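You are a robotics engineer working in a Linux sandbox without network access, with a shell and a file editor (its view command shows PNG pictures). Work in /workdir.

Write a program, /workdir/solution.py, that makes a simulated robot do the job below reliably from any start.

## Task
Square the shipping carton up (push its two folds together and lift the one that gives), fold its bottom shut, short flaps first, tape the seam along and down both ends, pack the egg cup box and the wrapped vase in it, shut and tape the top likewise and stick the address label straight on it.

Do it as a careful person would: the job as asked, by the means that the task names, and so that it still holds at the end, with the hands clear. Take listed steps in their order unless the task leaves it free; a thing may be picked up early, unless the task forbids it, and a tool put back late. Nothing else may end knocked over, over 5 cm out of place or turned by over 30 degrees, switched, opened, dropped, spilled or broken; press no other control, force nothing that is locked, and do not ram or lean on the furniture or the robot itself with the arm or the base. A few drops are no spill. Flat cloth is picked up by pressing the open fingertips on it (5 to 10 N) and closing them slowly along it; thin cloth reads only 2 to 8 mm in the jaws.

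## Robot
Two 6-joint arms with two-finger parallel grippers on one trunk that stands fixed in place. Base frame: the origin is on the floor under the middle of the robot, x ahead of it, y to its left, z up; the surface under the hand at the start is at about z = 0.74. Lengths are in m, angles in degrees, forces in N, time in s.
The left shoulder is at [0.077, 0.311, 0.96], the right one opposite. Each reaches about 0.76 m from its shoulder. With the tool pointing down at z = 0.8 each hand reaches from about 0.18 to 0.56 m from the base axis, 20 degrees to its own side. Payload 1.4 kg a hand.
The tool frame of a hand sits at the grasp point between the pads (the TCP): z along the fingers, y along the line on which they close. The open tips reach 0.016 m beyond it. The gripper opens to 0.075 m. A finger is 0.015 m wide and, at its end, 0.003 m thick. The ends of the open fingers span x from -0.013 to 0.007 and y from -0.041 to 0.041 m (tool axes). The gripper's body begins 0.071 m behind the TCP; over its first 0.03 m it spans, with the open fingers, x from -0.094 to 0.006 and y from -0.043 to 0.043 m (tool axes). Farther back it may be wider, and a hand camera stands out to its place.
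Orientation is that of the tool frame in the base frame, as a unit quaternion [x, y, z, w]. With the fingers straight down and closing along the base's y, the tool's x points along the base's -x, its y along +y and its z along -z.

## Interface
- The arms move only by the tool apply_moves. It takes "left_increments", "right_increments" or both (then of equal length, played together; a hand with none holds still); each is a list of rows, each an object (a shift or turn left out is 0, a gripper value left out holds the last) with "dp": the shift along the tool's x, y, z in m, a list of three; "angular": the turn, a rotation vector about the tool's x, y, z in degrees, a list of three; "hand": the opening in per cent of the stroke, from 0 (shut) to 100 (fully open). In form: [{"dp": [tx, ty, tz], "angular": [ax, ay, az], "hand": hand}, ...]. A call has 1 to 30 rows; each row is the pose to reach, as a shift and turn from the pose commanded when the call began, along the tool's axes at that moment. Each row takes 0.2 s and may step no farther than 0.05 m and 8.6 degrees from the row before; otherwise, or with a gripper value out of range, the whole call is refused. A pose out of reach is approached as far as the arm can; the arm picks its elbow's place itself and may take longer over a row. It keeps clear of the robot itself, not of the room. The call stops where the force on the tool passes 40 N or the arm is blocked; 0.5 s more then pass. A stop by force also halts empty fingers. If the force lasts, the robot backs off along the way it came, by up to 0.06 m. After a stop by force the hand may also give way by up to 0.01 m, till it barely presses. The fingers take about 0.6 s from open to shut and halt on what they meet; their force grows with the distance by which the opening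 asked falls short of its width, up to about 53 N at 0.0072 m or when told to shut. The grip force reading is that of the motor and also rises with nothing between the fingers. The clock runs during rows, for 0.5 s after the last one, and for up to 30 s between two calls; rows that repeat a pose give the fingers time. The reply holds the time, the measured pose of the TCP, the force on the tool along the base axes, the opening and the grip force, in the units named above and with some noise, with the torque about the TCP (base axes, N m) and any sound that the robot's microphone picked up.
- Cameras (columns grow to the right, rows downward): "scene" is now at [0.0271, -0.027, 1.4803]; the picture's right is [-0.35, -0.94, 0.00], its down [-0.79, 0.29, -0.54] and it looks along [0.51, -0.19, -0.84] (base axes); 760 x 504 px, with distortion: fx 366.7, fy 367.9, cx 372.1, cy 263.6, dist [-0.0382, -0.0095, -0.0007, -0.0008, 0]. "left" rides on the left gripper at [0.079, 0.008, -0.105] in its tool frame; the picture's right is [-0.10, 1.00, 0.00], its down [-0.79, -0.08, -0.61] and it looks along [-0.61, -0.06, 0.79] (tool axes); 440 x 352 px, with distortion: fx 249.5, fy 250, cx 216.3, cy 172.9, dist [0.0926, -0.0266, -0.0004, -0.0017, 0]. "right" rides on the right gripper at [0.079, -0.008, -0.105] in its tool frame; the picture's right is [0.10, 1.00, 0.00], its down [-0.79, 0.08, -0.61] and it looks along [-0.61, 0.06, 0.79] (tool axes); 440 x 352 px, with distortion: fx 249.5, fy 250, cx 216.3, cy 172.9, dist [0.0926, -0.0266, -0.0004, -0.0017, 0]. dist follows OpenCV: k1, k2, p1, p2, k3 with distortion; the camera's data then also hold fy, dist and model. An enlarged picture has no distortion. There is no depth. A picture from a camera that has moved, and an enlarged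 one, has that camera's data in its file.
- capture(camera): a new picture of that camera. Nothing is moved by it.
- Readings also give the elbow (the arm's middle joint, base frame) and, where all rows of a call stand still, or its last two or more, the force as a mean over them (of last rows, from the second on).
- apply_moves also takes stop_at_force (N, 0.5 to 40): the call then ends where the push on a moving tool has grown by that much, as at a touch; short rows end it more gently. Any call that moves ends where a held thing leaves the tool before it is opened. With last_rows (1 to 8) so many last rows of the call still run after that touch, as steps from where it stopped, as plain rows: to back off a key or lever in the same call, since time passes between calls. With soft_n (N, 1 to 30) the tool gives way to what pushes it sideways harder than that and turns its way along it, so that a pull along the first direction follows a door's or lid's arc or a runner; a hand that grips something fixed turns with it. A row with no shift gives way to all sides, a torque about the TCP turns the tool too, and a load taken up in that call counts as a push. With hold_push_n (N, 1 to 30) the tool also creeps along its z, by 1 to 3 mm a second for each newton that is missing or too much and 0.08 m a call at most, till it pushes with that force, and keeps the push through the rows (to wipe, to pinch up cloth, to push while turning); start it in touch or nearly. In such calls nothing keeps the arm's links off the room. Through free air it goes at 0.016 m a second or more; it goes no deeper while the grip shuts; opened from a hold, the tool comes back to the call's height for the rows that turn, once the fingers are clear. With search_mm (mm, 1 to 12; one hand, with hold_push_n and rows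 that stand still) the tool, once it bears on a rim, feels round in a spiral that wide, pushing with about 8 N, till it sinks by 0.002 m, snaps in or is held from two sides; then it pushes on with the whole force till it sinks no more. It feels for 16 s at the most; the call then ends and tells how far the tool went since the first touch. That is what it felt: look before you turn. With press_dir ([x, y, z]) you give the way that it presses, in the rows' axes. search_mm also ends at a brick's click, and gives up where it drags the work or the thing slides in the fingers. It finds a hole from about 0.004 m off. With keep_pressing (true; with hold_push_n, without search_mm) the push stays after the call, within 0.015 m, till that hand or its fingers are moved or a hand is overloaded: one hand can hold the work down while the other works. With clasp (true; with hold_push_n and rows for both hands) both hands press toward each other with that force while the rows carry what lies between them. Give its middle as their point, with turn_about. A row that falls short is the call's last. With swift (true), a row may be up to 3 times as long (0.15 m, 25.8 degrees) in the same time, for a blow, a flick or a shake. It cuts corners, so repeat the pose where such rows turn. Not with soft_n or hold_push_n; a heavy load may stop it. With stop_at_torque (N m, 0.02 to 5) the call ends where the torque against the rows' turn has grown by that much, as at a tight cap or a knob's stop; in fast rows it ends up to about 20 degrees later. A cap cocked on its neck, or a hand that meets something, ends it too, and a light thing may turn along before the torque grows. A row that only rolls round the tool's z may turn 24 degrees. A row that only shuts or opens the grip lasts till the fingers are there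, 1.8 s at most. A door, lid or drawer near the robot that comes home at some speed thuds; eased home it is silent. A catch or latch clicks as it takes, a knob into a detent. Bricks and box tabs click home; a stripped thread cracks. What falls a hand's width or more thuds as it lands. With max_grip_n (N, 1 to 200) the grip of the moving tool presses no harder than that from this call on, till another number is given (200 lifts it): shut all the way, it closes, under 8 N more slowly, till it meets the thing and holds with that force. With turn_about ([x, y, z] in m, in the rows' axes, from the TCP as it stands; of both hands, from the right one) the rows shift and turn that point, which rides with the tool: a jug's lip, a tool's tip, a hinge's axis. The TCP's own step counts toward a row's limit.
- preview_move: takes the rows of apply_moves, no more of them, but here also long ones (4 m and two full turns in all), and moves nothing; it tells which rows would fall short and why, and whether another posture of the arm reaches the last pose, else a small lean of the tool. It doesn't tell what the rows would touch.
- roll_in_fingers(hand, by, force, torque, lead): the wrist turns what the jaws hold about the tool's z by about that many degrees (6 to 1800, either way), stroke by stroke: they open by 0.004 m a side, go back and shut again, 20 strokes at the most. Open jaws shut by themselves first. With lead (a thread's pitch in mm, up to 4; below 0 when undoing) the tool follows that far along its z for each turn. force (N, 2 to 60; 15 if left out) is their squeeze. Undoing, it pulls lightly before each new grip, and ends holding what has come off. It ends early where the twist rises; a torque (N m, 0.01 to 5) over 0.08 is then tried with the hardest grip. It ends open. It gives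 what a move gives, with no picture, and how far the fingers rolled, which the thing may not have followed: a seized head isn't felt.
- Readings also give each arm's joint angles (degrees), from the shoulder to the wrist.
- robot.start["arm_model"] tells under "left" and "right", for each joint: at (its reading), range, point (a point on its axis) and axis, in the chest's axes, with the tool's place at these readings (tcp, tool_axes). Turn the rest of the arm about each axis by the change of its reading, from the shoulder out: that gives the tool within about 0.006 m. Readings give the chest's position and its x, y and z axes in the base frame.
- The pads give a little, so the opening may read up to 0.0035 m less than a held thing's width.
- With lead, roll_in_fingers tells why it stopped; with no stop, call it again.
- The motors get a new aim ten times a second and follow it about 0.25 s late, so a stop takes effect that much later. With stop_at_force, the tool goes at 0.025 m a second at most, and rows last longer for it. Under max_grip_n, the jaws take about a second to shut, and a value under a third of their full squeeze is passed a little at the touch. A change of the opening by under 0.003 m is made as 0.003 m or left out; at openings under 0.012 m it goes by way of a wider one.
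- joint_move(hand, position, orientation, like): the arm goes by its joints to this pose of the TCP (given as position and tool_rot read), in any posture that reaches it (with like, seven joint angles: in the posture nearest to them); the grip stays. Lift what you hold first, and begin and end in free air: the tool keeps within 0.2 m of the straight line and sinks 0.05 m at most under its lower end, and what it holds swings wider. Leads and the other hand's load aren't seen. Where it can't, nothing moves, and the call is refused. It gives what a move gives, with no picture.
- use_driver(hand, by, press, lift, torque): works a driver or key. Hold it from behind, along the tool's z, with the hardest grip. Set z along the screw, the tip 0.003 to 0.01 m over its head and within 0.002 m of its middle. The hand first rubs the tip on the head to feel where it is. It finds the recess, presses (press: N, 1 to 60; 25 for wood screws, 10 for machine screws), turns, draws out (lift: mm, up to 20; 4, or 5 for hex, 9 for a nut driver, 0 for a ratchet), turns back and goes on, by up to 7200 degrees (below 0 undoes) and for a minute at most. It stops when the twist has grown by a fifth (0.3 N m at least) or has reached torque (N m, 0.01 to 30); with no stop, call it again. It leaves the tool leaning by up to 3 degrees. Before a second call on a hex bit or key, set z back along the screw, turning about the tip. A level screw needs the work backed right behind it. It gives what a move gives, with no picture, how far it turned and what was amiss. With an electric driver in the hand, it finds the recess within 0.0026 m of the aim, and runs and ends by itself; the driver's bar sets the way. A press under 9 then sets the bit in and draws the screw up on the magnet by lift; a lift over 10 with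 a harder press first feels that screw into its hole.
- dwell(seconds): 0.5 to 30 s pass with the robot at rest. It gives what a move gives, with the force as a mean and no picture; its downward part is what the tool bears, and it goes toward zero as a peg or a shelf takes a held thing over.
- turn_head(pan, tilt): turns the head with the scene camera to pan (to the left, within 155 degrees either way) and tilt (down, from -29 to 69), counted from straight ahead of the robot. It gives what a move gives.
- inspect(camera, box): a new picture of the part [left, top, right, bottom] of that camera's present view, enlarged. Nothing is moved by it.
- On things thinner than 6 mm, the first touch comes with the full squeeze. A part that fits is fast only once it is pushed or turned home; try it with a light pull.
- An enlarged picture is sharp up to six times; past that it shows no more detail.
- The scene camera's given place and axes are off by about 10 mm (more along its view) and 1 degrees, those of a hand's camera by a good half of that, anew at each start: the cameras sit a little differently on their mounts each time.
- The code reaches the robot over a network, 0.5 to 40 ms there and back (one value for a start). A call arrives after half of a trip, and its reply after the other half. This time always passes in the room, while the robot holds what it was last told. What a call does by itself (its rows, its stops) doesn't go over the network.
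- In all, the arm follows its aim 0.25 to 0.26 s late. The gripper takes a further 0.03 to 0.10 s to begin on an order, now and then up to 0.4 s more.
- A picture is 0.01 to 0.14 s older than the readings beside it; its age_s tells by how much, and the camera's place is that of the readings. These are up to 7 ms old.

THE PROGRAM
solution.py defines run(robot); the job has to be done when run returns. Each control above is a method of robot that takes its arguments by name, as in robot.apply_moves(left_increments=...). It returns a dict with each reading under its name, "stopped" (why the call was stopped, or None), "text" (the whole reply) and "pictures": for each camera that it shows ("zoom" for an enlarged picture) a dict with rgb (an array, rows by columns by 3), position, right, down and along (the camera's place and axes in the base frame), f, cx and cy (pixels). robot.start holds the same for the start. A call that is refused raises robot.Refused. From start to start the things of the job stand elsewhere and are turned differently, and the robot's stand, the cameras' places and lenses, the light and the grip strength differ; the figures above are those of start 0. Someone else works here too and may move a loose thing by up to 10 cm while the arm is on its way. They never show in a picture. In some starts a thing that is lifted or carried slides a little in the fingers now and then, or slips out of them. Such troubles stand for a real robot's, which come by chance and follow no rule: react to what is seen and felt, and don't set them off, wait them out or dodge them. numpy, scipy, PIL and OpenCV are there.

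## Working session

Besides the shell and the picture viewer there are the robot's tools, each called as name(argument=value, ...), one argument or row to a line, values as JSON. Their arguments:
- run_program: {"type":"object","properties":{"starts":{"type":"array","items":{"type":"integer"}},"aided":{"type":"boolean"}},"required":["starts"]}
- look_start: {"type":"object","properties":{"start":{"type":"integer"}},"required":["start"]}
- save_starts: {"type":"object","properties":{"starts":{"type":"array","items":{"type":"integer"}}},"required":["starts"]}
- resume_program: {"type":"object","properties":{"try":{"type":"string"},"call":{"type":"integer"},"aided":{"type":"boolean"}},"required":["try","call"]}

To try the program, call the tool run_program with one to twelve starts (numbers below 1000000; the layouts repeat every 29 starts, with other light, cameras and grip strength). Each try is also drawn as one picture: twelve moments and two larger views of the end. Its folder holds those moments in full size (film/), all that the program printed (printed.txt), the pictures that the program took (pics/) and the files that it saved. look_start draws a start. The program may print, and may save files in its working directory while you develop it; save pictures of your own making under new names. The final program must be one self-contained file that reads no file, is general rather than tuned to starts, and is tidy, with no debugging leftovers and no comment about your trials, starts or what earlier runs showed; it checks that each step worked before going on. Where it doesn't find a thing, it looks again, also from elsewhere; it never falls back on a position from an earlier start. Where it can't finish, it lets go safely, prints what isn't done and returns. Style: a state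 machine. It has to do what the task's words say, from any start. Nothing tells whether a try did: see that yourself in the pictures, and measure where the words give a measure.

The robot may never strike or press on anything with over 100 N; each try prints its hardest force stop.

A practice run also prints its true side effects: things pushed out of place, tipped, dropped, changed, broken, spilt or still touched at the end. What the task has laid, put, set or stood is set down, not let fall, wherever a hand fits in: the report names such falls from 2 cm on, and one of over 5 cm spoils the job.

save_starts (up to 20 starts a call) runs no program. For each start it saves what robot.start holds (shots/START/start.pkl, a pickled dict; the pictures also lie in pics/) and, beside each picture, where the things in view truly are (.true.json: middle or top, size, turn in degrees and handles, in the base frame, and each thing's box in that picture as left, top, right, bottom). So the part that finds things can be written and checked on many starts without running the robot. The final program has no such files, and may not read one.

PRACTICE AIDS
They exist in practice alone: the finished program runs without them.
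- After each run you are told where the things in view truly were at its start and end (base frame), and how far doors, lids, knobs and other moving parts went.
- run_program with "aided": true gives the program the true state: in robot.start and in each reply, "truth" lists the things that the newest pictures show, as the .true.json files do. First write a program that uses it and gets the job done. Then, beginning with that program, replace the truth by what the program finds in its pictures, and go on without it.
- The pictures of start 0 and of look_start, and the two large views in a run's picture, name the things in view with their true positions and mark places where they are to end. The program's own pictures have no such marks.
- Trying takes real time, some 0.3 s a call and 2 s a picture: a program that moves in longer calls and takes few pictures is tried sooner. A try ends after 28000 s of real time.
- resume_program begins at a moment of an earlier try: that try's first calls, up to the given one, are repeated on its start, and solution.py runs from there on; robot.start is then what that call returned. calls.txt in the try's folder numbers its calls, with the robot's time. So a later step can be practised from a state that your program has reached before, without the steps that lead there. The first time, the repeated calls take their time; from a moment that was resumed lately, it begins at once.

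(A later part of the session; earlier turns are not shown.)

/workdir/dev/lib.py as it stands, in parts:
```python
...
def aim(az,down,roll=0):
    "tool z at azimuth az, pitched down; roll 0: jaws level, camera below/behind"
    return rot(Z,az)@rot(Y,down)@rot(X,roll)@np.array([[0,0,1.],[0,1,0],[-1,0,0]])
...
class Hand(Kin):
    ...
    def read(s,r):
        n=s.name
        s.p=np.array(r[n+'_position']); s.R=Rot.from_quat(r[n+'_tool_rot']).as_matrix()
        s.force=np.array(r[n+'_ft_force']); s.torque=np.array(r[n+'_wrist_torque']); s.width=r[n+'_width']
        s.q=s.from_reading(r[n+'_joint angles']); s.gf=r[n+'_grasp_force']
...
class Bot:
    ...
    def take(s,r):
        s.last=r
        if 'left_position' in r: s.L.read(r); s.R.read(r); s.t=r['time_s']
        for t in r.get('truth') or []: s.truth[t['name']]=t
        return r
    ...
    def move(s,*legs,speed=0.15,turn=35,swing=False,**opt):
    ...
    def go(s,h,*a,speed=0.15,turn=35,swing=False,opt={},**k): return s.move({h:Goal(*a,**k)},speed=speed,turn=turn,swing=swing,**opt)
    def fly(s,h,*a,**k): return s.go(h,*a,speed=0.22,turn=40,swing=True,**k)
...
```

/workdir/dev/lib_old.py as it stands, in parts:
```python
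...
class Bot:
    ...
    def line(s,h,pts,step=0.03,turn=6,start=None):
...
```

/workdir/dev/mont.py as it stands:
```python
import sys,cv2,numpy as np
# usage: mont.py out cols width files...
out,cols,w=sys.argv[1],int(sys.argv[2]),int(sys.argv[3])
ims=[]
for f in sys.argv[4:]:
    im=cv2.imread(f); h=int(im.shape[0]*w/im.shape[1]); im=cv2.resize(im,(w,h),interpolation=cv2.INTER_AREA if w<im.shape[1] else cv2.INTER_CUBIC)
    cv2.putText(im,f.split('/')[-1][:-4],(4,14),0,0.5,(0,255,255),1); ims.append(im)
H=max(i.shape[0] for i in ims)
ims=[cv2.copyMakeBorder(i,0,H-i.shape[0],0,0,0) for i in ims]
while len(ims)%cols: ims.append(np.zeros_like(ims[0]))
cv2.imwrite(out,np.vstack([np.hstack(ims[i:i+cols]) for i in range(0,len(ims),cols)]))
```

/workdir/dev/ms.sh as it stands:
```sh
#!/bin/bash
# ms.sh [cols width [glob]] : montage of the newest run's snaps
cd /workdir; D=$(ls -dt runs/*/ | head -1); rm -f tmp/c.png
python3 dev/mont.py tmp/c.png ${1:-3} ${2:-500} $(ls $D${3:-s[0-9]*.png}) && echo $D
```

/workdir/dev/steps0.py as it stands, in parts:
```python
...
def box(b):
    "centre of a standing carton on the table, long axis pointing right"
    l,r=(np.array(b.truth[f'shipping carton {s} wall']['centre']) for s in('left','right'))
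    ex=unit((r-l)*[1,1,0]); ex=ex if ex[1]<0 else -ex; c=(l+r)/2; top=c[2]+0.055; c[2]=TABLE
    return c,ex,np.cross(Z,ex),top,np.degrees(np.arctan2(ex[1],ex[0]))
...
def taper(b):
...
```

View /workdir/tmp/c.png

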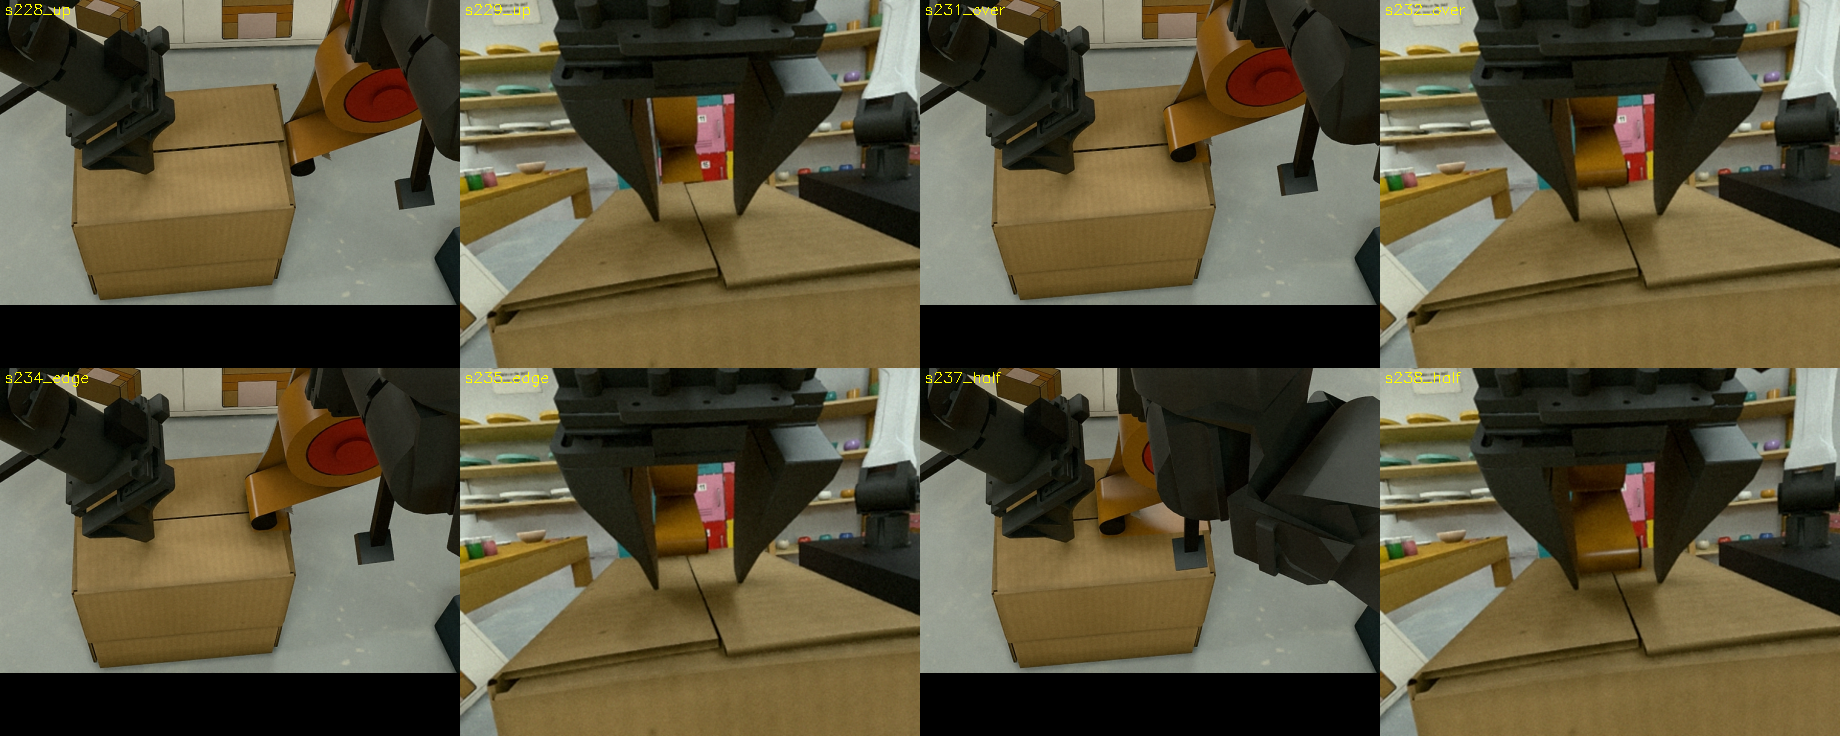

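```bash
cd /workdir; python3 - <<'E'
import cv2,numpy as np
a=cv2.imread('runs/054_start0/s237_half.png'); b=cv2.imread('runs/054_start0/s234_edge.png'); print(a.shape)
h,w=a.shape[:2]
cv2.imwrite('tmp/c.png',np.hstack([cv2.resize(x[int(h*.2):int(h*.8),int(w*.3):int(w*.8)],None,fx=2,fy=2) for x in(b,a)]))
E
ls runs/054_start0/film
```

```text
(505, 760, 3)
00_412s.png
01_412s.png
02_412s.png
03_412s.png
04_412s.png
05_412s.png
06_426s.png
07_426s.png
08_426s.png
09_426s.png
10_426s.png
11_426s.png
```

View /workdir/tmp/c.png

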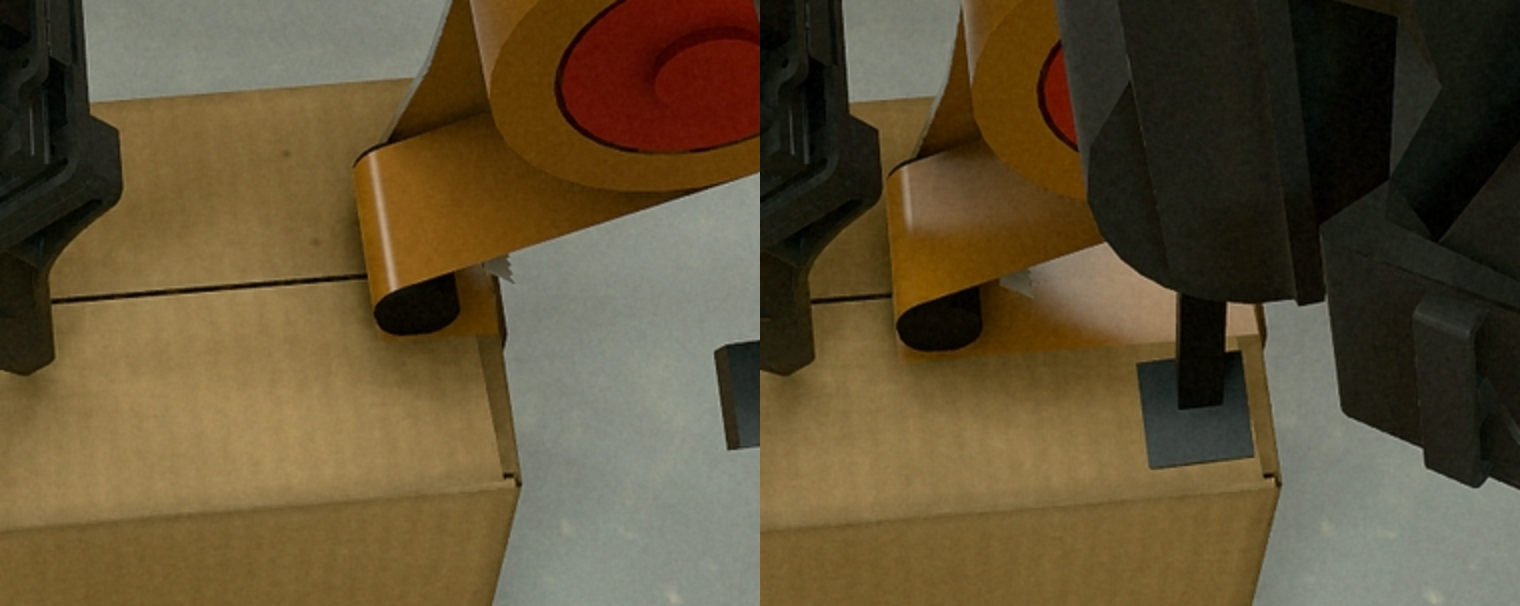

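View /workdir/runs/054_start0/film.png

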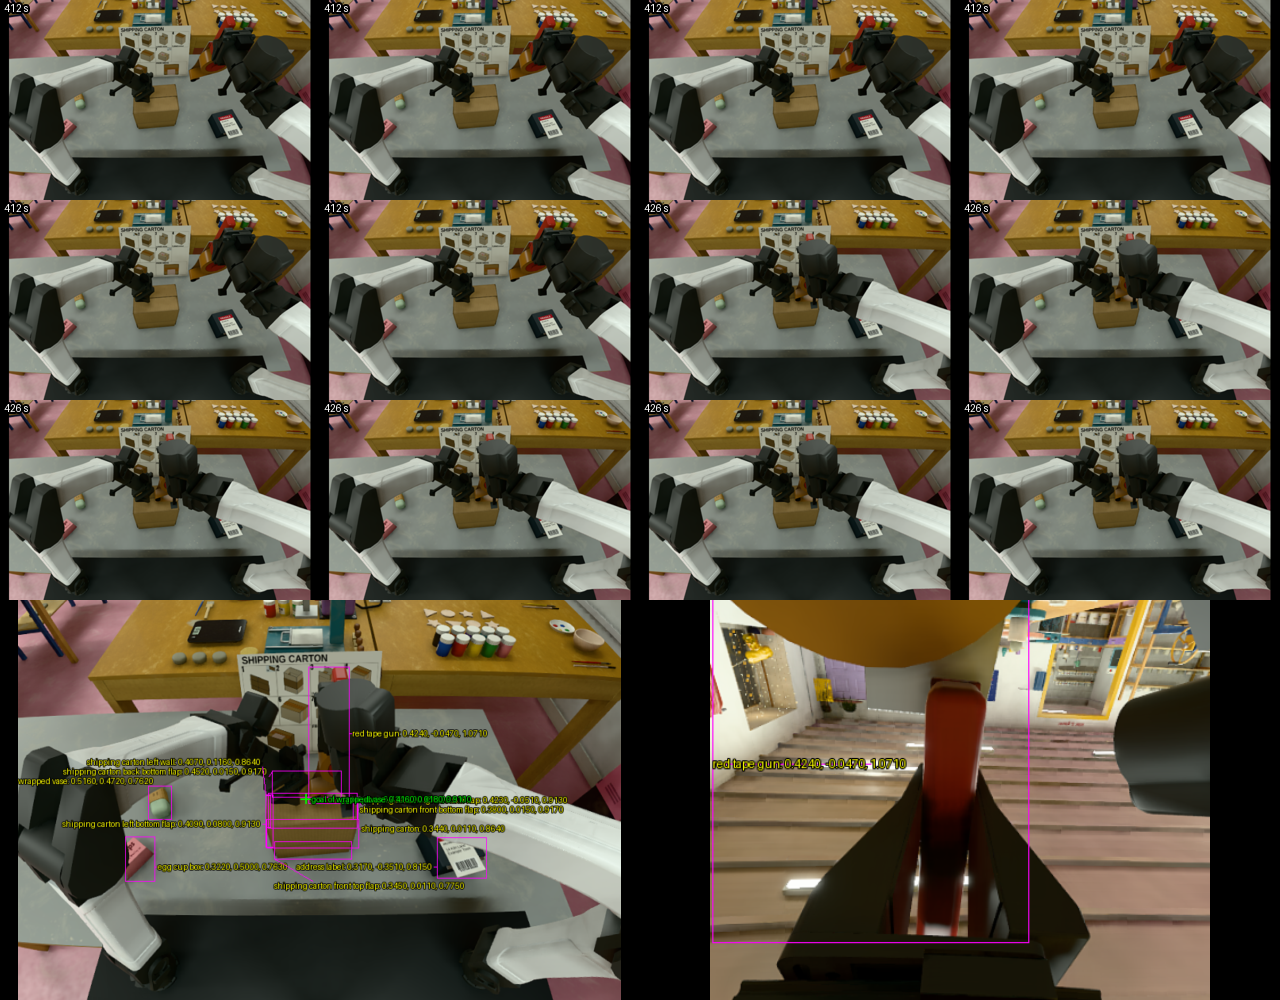

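```bash
cd /workdir
python3 - <<'E'
s=open('/workdir/dev/lib.py').read()
s=s.replace("""        for t in r.get('truth') or []""","""        for line in r.get('text','').splitlines():
            if any(k in line.lower() for k in('sound','heard','microphone')): print('  ~',line[:200])
        for t in r.get('truth') or []""")
open('/workdir/dev/lib.py','w').write(s)
E
cat > dev/exp.py <<'E'
from lib import *
from steps0 import *
def run(robot):
    b=Bot(robot,'/workdir/runs/054_start0/half.state'); L,R=b.L,b.R
    c,ex,ey,top,yaw=b.mem['box']
    at,where=taper(b)
    def rep(t): print(t,*where(),R.force,R.pushing().round(1),b.angles(),box(b)[0]); b.hsnap(t,'left')
    b.go(L,at=TIP); b.go(L,L.wp+0.03*Z); L.bias*=0
    b.fly(L,[0.5,0.25,0.97],aim(-60,40),100); rep('free')
    b.move({R:at(-0.04,0.0125,0,0,7)},speed=0.03); rep('roll')
    b.move({R:at(-0.04,0.0125)},{R:at(-0.06,0.045)},speed=0.03); rep('lift')
    b.move({R:at(-0.06,0.02)},{R:at(-0.065,0.0125,0,0,5)},speed=0.03); rep('down')
    for a in(-25,-40,-52):
        b.move({R:at(-0.065,0.0125,a,0,5)},speed=0.06,turn=15); rep(f'a{a}')
    print(b.last.keys())
    b.move({R:at(-0.065,0.0125,a)},{R:at(-0.07,0.07,-30)},speed=0.04); rep('off'); b.snap('off',c+0.17*Z,0.45)
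E
python3 dev/dry.py 2>&1 | grep  '^line\|dry\|Err'
```

```text
dry ok
```

resume_program(
  try="054_start0",
  call=238,
  aided=true,
)

```text
start 0: the program ran to its end; ended at 446 s after 19 calls; force stops 0; side effects: parcel gun is still touched; picture: runs/055_start0/film.png
truly, at the start (base frame, m): shipping carton middle [0.418, -0.008, 0.742], turned -100.0 degrees; egg cup box middle [0.435, 0.176, 0.763], turned -57.0 degrees; shipping carton inside top [0.372, 0.001, 0.813], turned -100.0 degrees; wrapped vase middle [0.605, 0.137, 0.762], turned 7.0 degrees; address label middle [0.317, -0.351, 0.815], turned -76.0 degrees; shipping carton back bottom flap middle [0.305, -0.129, 0.751], turned to 0.0 degrees (shut 90.0, open 0.0); shipping carton back wall middle [0.393, -0.146, 0.751], turned to 178.0 degrees (shut 90.0, open 0.0); shipping carton front bottom flap middle [0.331, 0.008, 0.742], turned to 0.0 degrees (shut 90.0, open 0.0); shipping carton left bottom flap middle [0.34, 0.037, 0.748], turned to 0.0 degrees (shut 90.0, open 0.0); shipping carton back top flap middle [0.48, -0.162, 0.751], turned to 0.0 degrees (shut 90.0, open 0.0); label feeder middle [0.342, -0.344, 0.777], turned -76.0 degrees; shipping carton left wall middle [0.424, 0.022, 0.748], turned to 2.0 degrees (shut 90.0, open 0.0); shipping carton front top flap middle [0.506, -0.024, 0.742], turned to 0.0 degrees (shut 90.0, open 0.0); shipping carton left top flap middle [0.507, 0.006, 0.748], turned to 0.0 degrees (shut 90.0, open 0.0); red tape gun middle [0.593, -0.413, 0.769], turned 114.0 degrees
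truly, at the end (base frame, m): shipping carton middle [0.346, 0.012, 0.864], turned -85.0 degrees; egg cup box middle [0.322, 0.5, 0.763], turned -35.0 degrees; shipping carton inside top [0.417, 0.018, 0.911], turned -85.0 degrees; wrapped vase middle [0.516, 0.472, 0.762], turned 25.0 degrees; address label middle [0.317, -0.351, 0.815], turned -76.0 degrees; red tape gun middle [0.419, -0.014, 1.081], turned 95.0 degrees; shipping carton left wall middle [0.409, 0.116, 0.864], turned to 87.4 degrees (shut 90.0, open 0.0); shipping carton left bottom flap middle [0.41, 0.081, 0.913], turned to 90.8 degrees (shut 90.0, open 0.0); shipping carton right bottom flap middle [0.425, -0.051, 0.913], turned to 90.1 degrees (shut 90.0, open 0.0); shipping carton front bottom flap middle [0.381, 0.015, 0.917], turned to 90.3 degrees (shut 90.0, open 0.0); shipping carton back bottom flap middle [0.454, 0.015, 0.917], turned to 90.0 degrees (shut 90.0, open 0.0); shipping carton left top flap middle [0.409, 0.116, 0.779], turned to -0.0 degrees (shut 90.0, open 0.0); shipping carton back wall middle [0.489, 0.018, 0.864], turned to 92.6 degrees (shut 90.0, open 0.0); shipping carton right wall middle [0.426, -0.087, 0.864], turned to 87.4 degrees (shut 90.0, open 0.0); shipping carton back top flap middle [0.488, 0.018, 0.775], turned to 2.0 degrees (shut 90.0, open 0.0); shipping carton front top flap middle [0.346, 0.012, 0.775], turned to 0.1 degrees (shut 90.0, open 0.0)
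truly, parts that move: shipping carton back bottom flap turns from 90 (shut) to 0 (open) degrees: 0 at the start, 0 to 90 on the way, 90 at the end; shipping carton back wall turns from 90 (shut) to 0 (open) degrees: 178 at the start, 92.6 to 178 on the way, 92.6 at the end; shipping carton front bottom flap turns from 90 (shut) to 0 (open) degrees: 0 at the start, 0 to 90.4 on the way, 90.3 at the end; shipping carton left bottom flap turns from 90 (shut) to 0 (open) degrees: 0 at the start, 0 to 90.9 on the way, 90.8 at the end; shipping carton back top flap turns from 90 (shut) to 0 (open) degrees: 0 at the start, 0 to 5.6 on the way, 2 at the end; shipping carton left wall turns from 90 (shut) to 0 (open) degrees: 2 at the start, 2 to 87.4 on the way, 87.4 at the end; shipping carton front top flap turns from 90 (shut) to 0 (open) degrees: 0 at the start, -3.4 to 0.7 on the way, 0.1 at the end; shipping carton left top flap turns from 90 (shut) to 0 (open) degrees: 0 at the start, 0 to 0 on the way, -0 at the end
free [0.016 0.015 0.005] [ 0. -1. -1.] [-1.2 -2.2  2. ] [-1.5 -0.3 -6.2] back B=90 front B=90 left B=90 left wall=87 right B=90 [0.416  0.0145 0.74  ]
  ~ heard: rip, rip
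roll [-0.04   0.016  0.005] [ 0. -1. -0.] [ 0.  -2.2  2.7] [-1.5 -0.5 -6.2] back B=90 front B=90 left B=90 left wall=87 right B=90 [0.416  0.0145 0.74  ]
lift [-0.067  0.05   0.004] [ 2. -1.  1.] [-1.4 -1.9 -5.6] [-1.2 -0.9  0.3] back B=90 front B=90 left B=90 left wall=87 right B=90 [0.416  0.0145 0.74  ]
  ~ heard: rip
down [-0.066  0.017  0.003] [ 1. -0.  0.] [-0.7 -0.2  1.7] [-0.1 -0.6 -4.1] back B=90 front B=90 left B=90 left wall=87 right B=90 [0.416  0.0145 0.74  ]
a-25 [-0.063  0.013  0.   ] [-0. -1.  0.] [0.3 0.5 1.3] [-0.4 -0.9 -5.2] back B=90 front B=90 left B=90 left wall=87 right B=90 [0.416  0.0145 0.74  ]
a-40 [-0.061  0.01  -0.001] [-1. -0.  0.] [-0.2  0.3  1.8] [-1.3 -1.6 -4.5] back B=90 front B=90 left B=90 left wall=87 right B=90 [0.416  0.0145 0.74  ]
a-52 [-0.062  0.029  0.011] [-1. -4. -0.] [-2.6 -2.8  6.1] [-0.5  0.1 -6.8] back B=90 front B=90 left B=90 left wall=87 right B=90 [0.422  0.0155 0.74  ]
dict_keys(['stopped', 'text', 'taken', 'truth', 'pictures'])
off [-0.072  0.072  0.002] [ 1. -1.  1.] [-1.1 -1.9 -6.1] [-1.7 -1.1  0.5] back B=90 front B=90 left B=90 left wall=87 right B=90 [0.4175 0.0145 0.74  ]
```

```bash
cd /workdir; dev/ms.sh 4 460
```

```text
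runs/055_start0/
```

View /workdir/tmp/c.png

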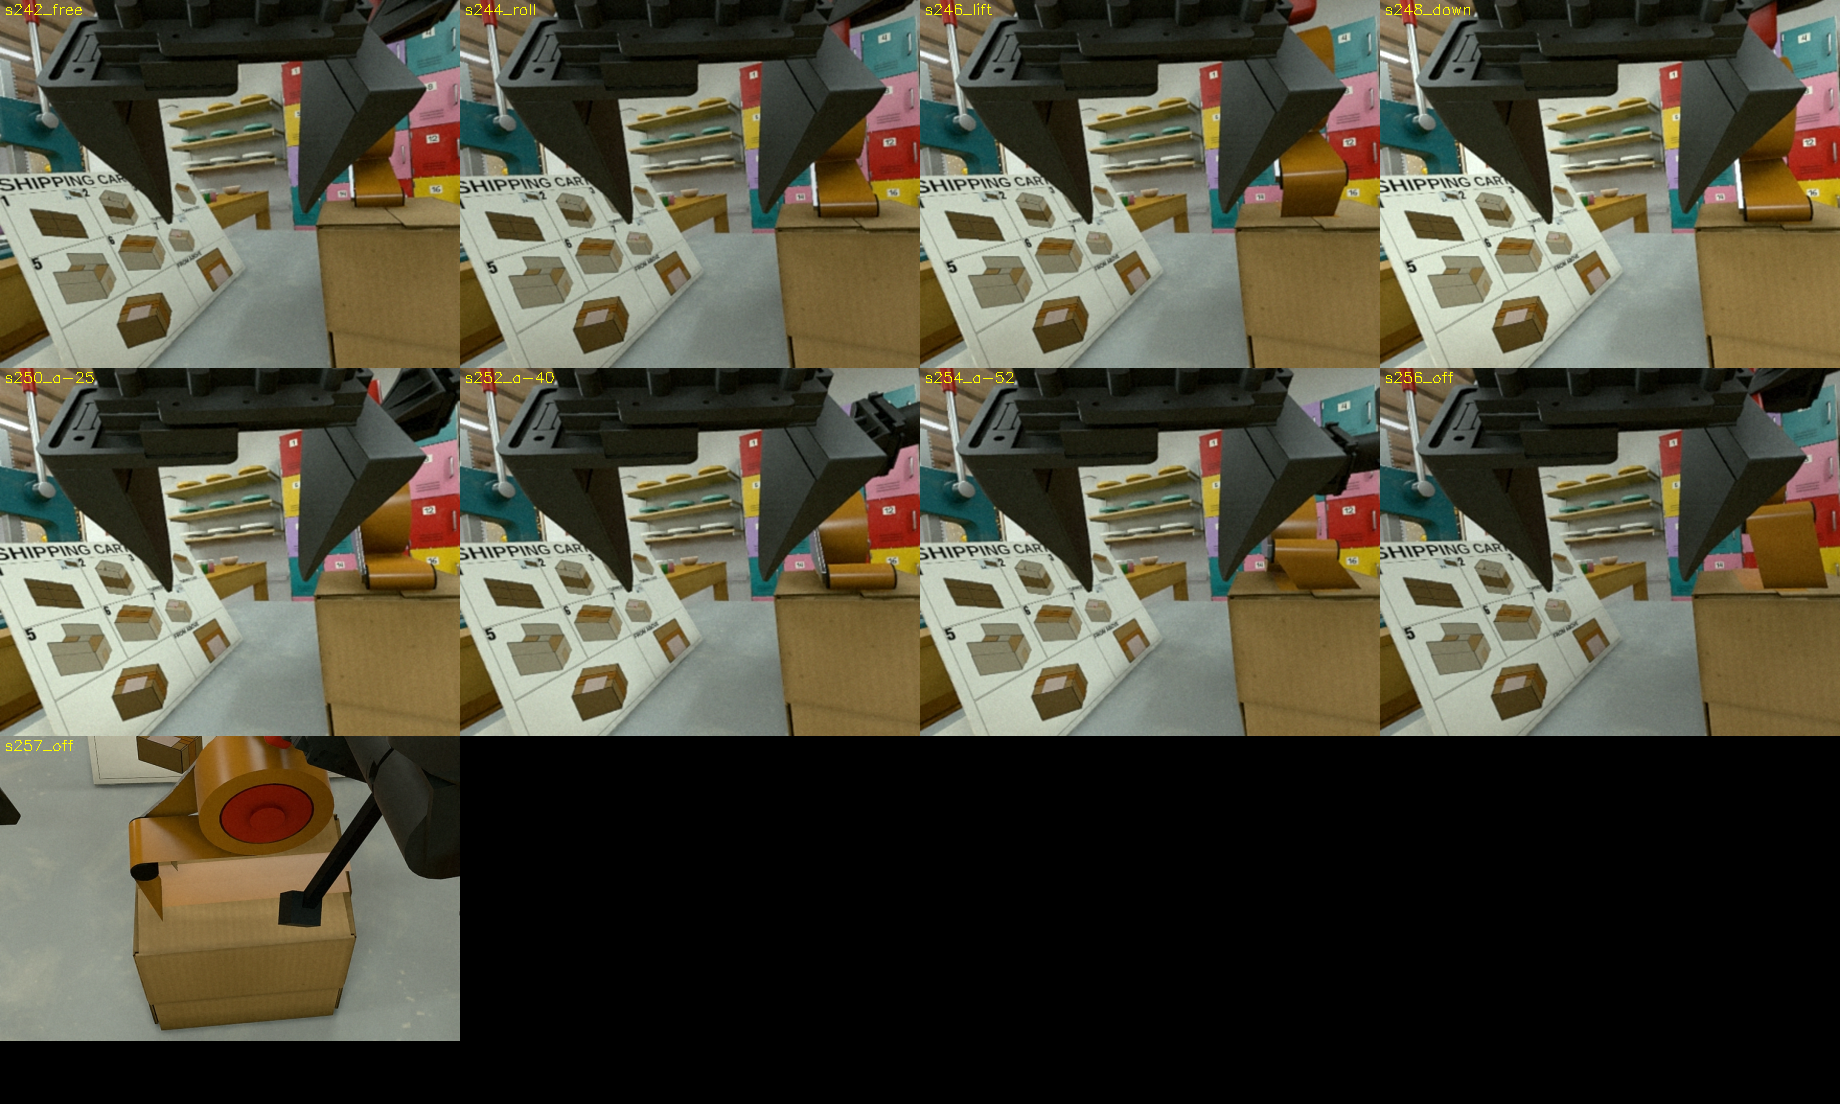

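```bash
cd /workdir; ls dev; wc -l dev/*.py
```

```text
__pycache__
dry.py
exp.py
kin.py
lib.py
lib_old.py
mont.py
ms.sh
steps0.py
stiff.py
vis.py
   28 dev/dry.py
   16 dev/exp.py
   42 dev/kin.py
  234 dev/lib.py
  162 dev/lib_old.py
   11 dev/mont.py
  175 dev/steps0.py
   11 dev/stiff.py
   14 dev/vis.py
  693 total
```

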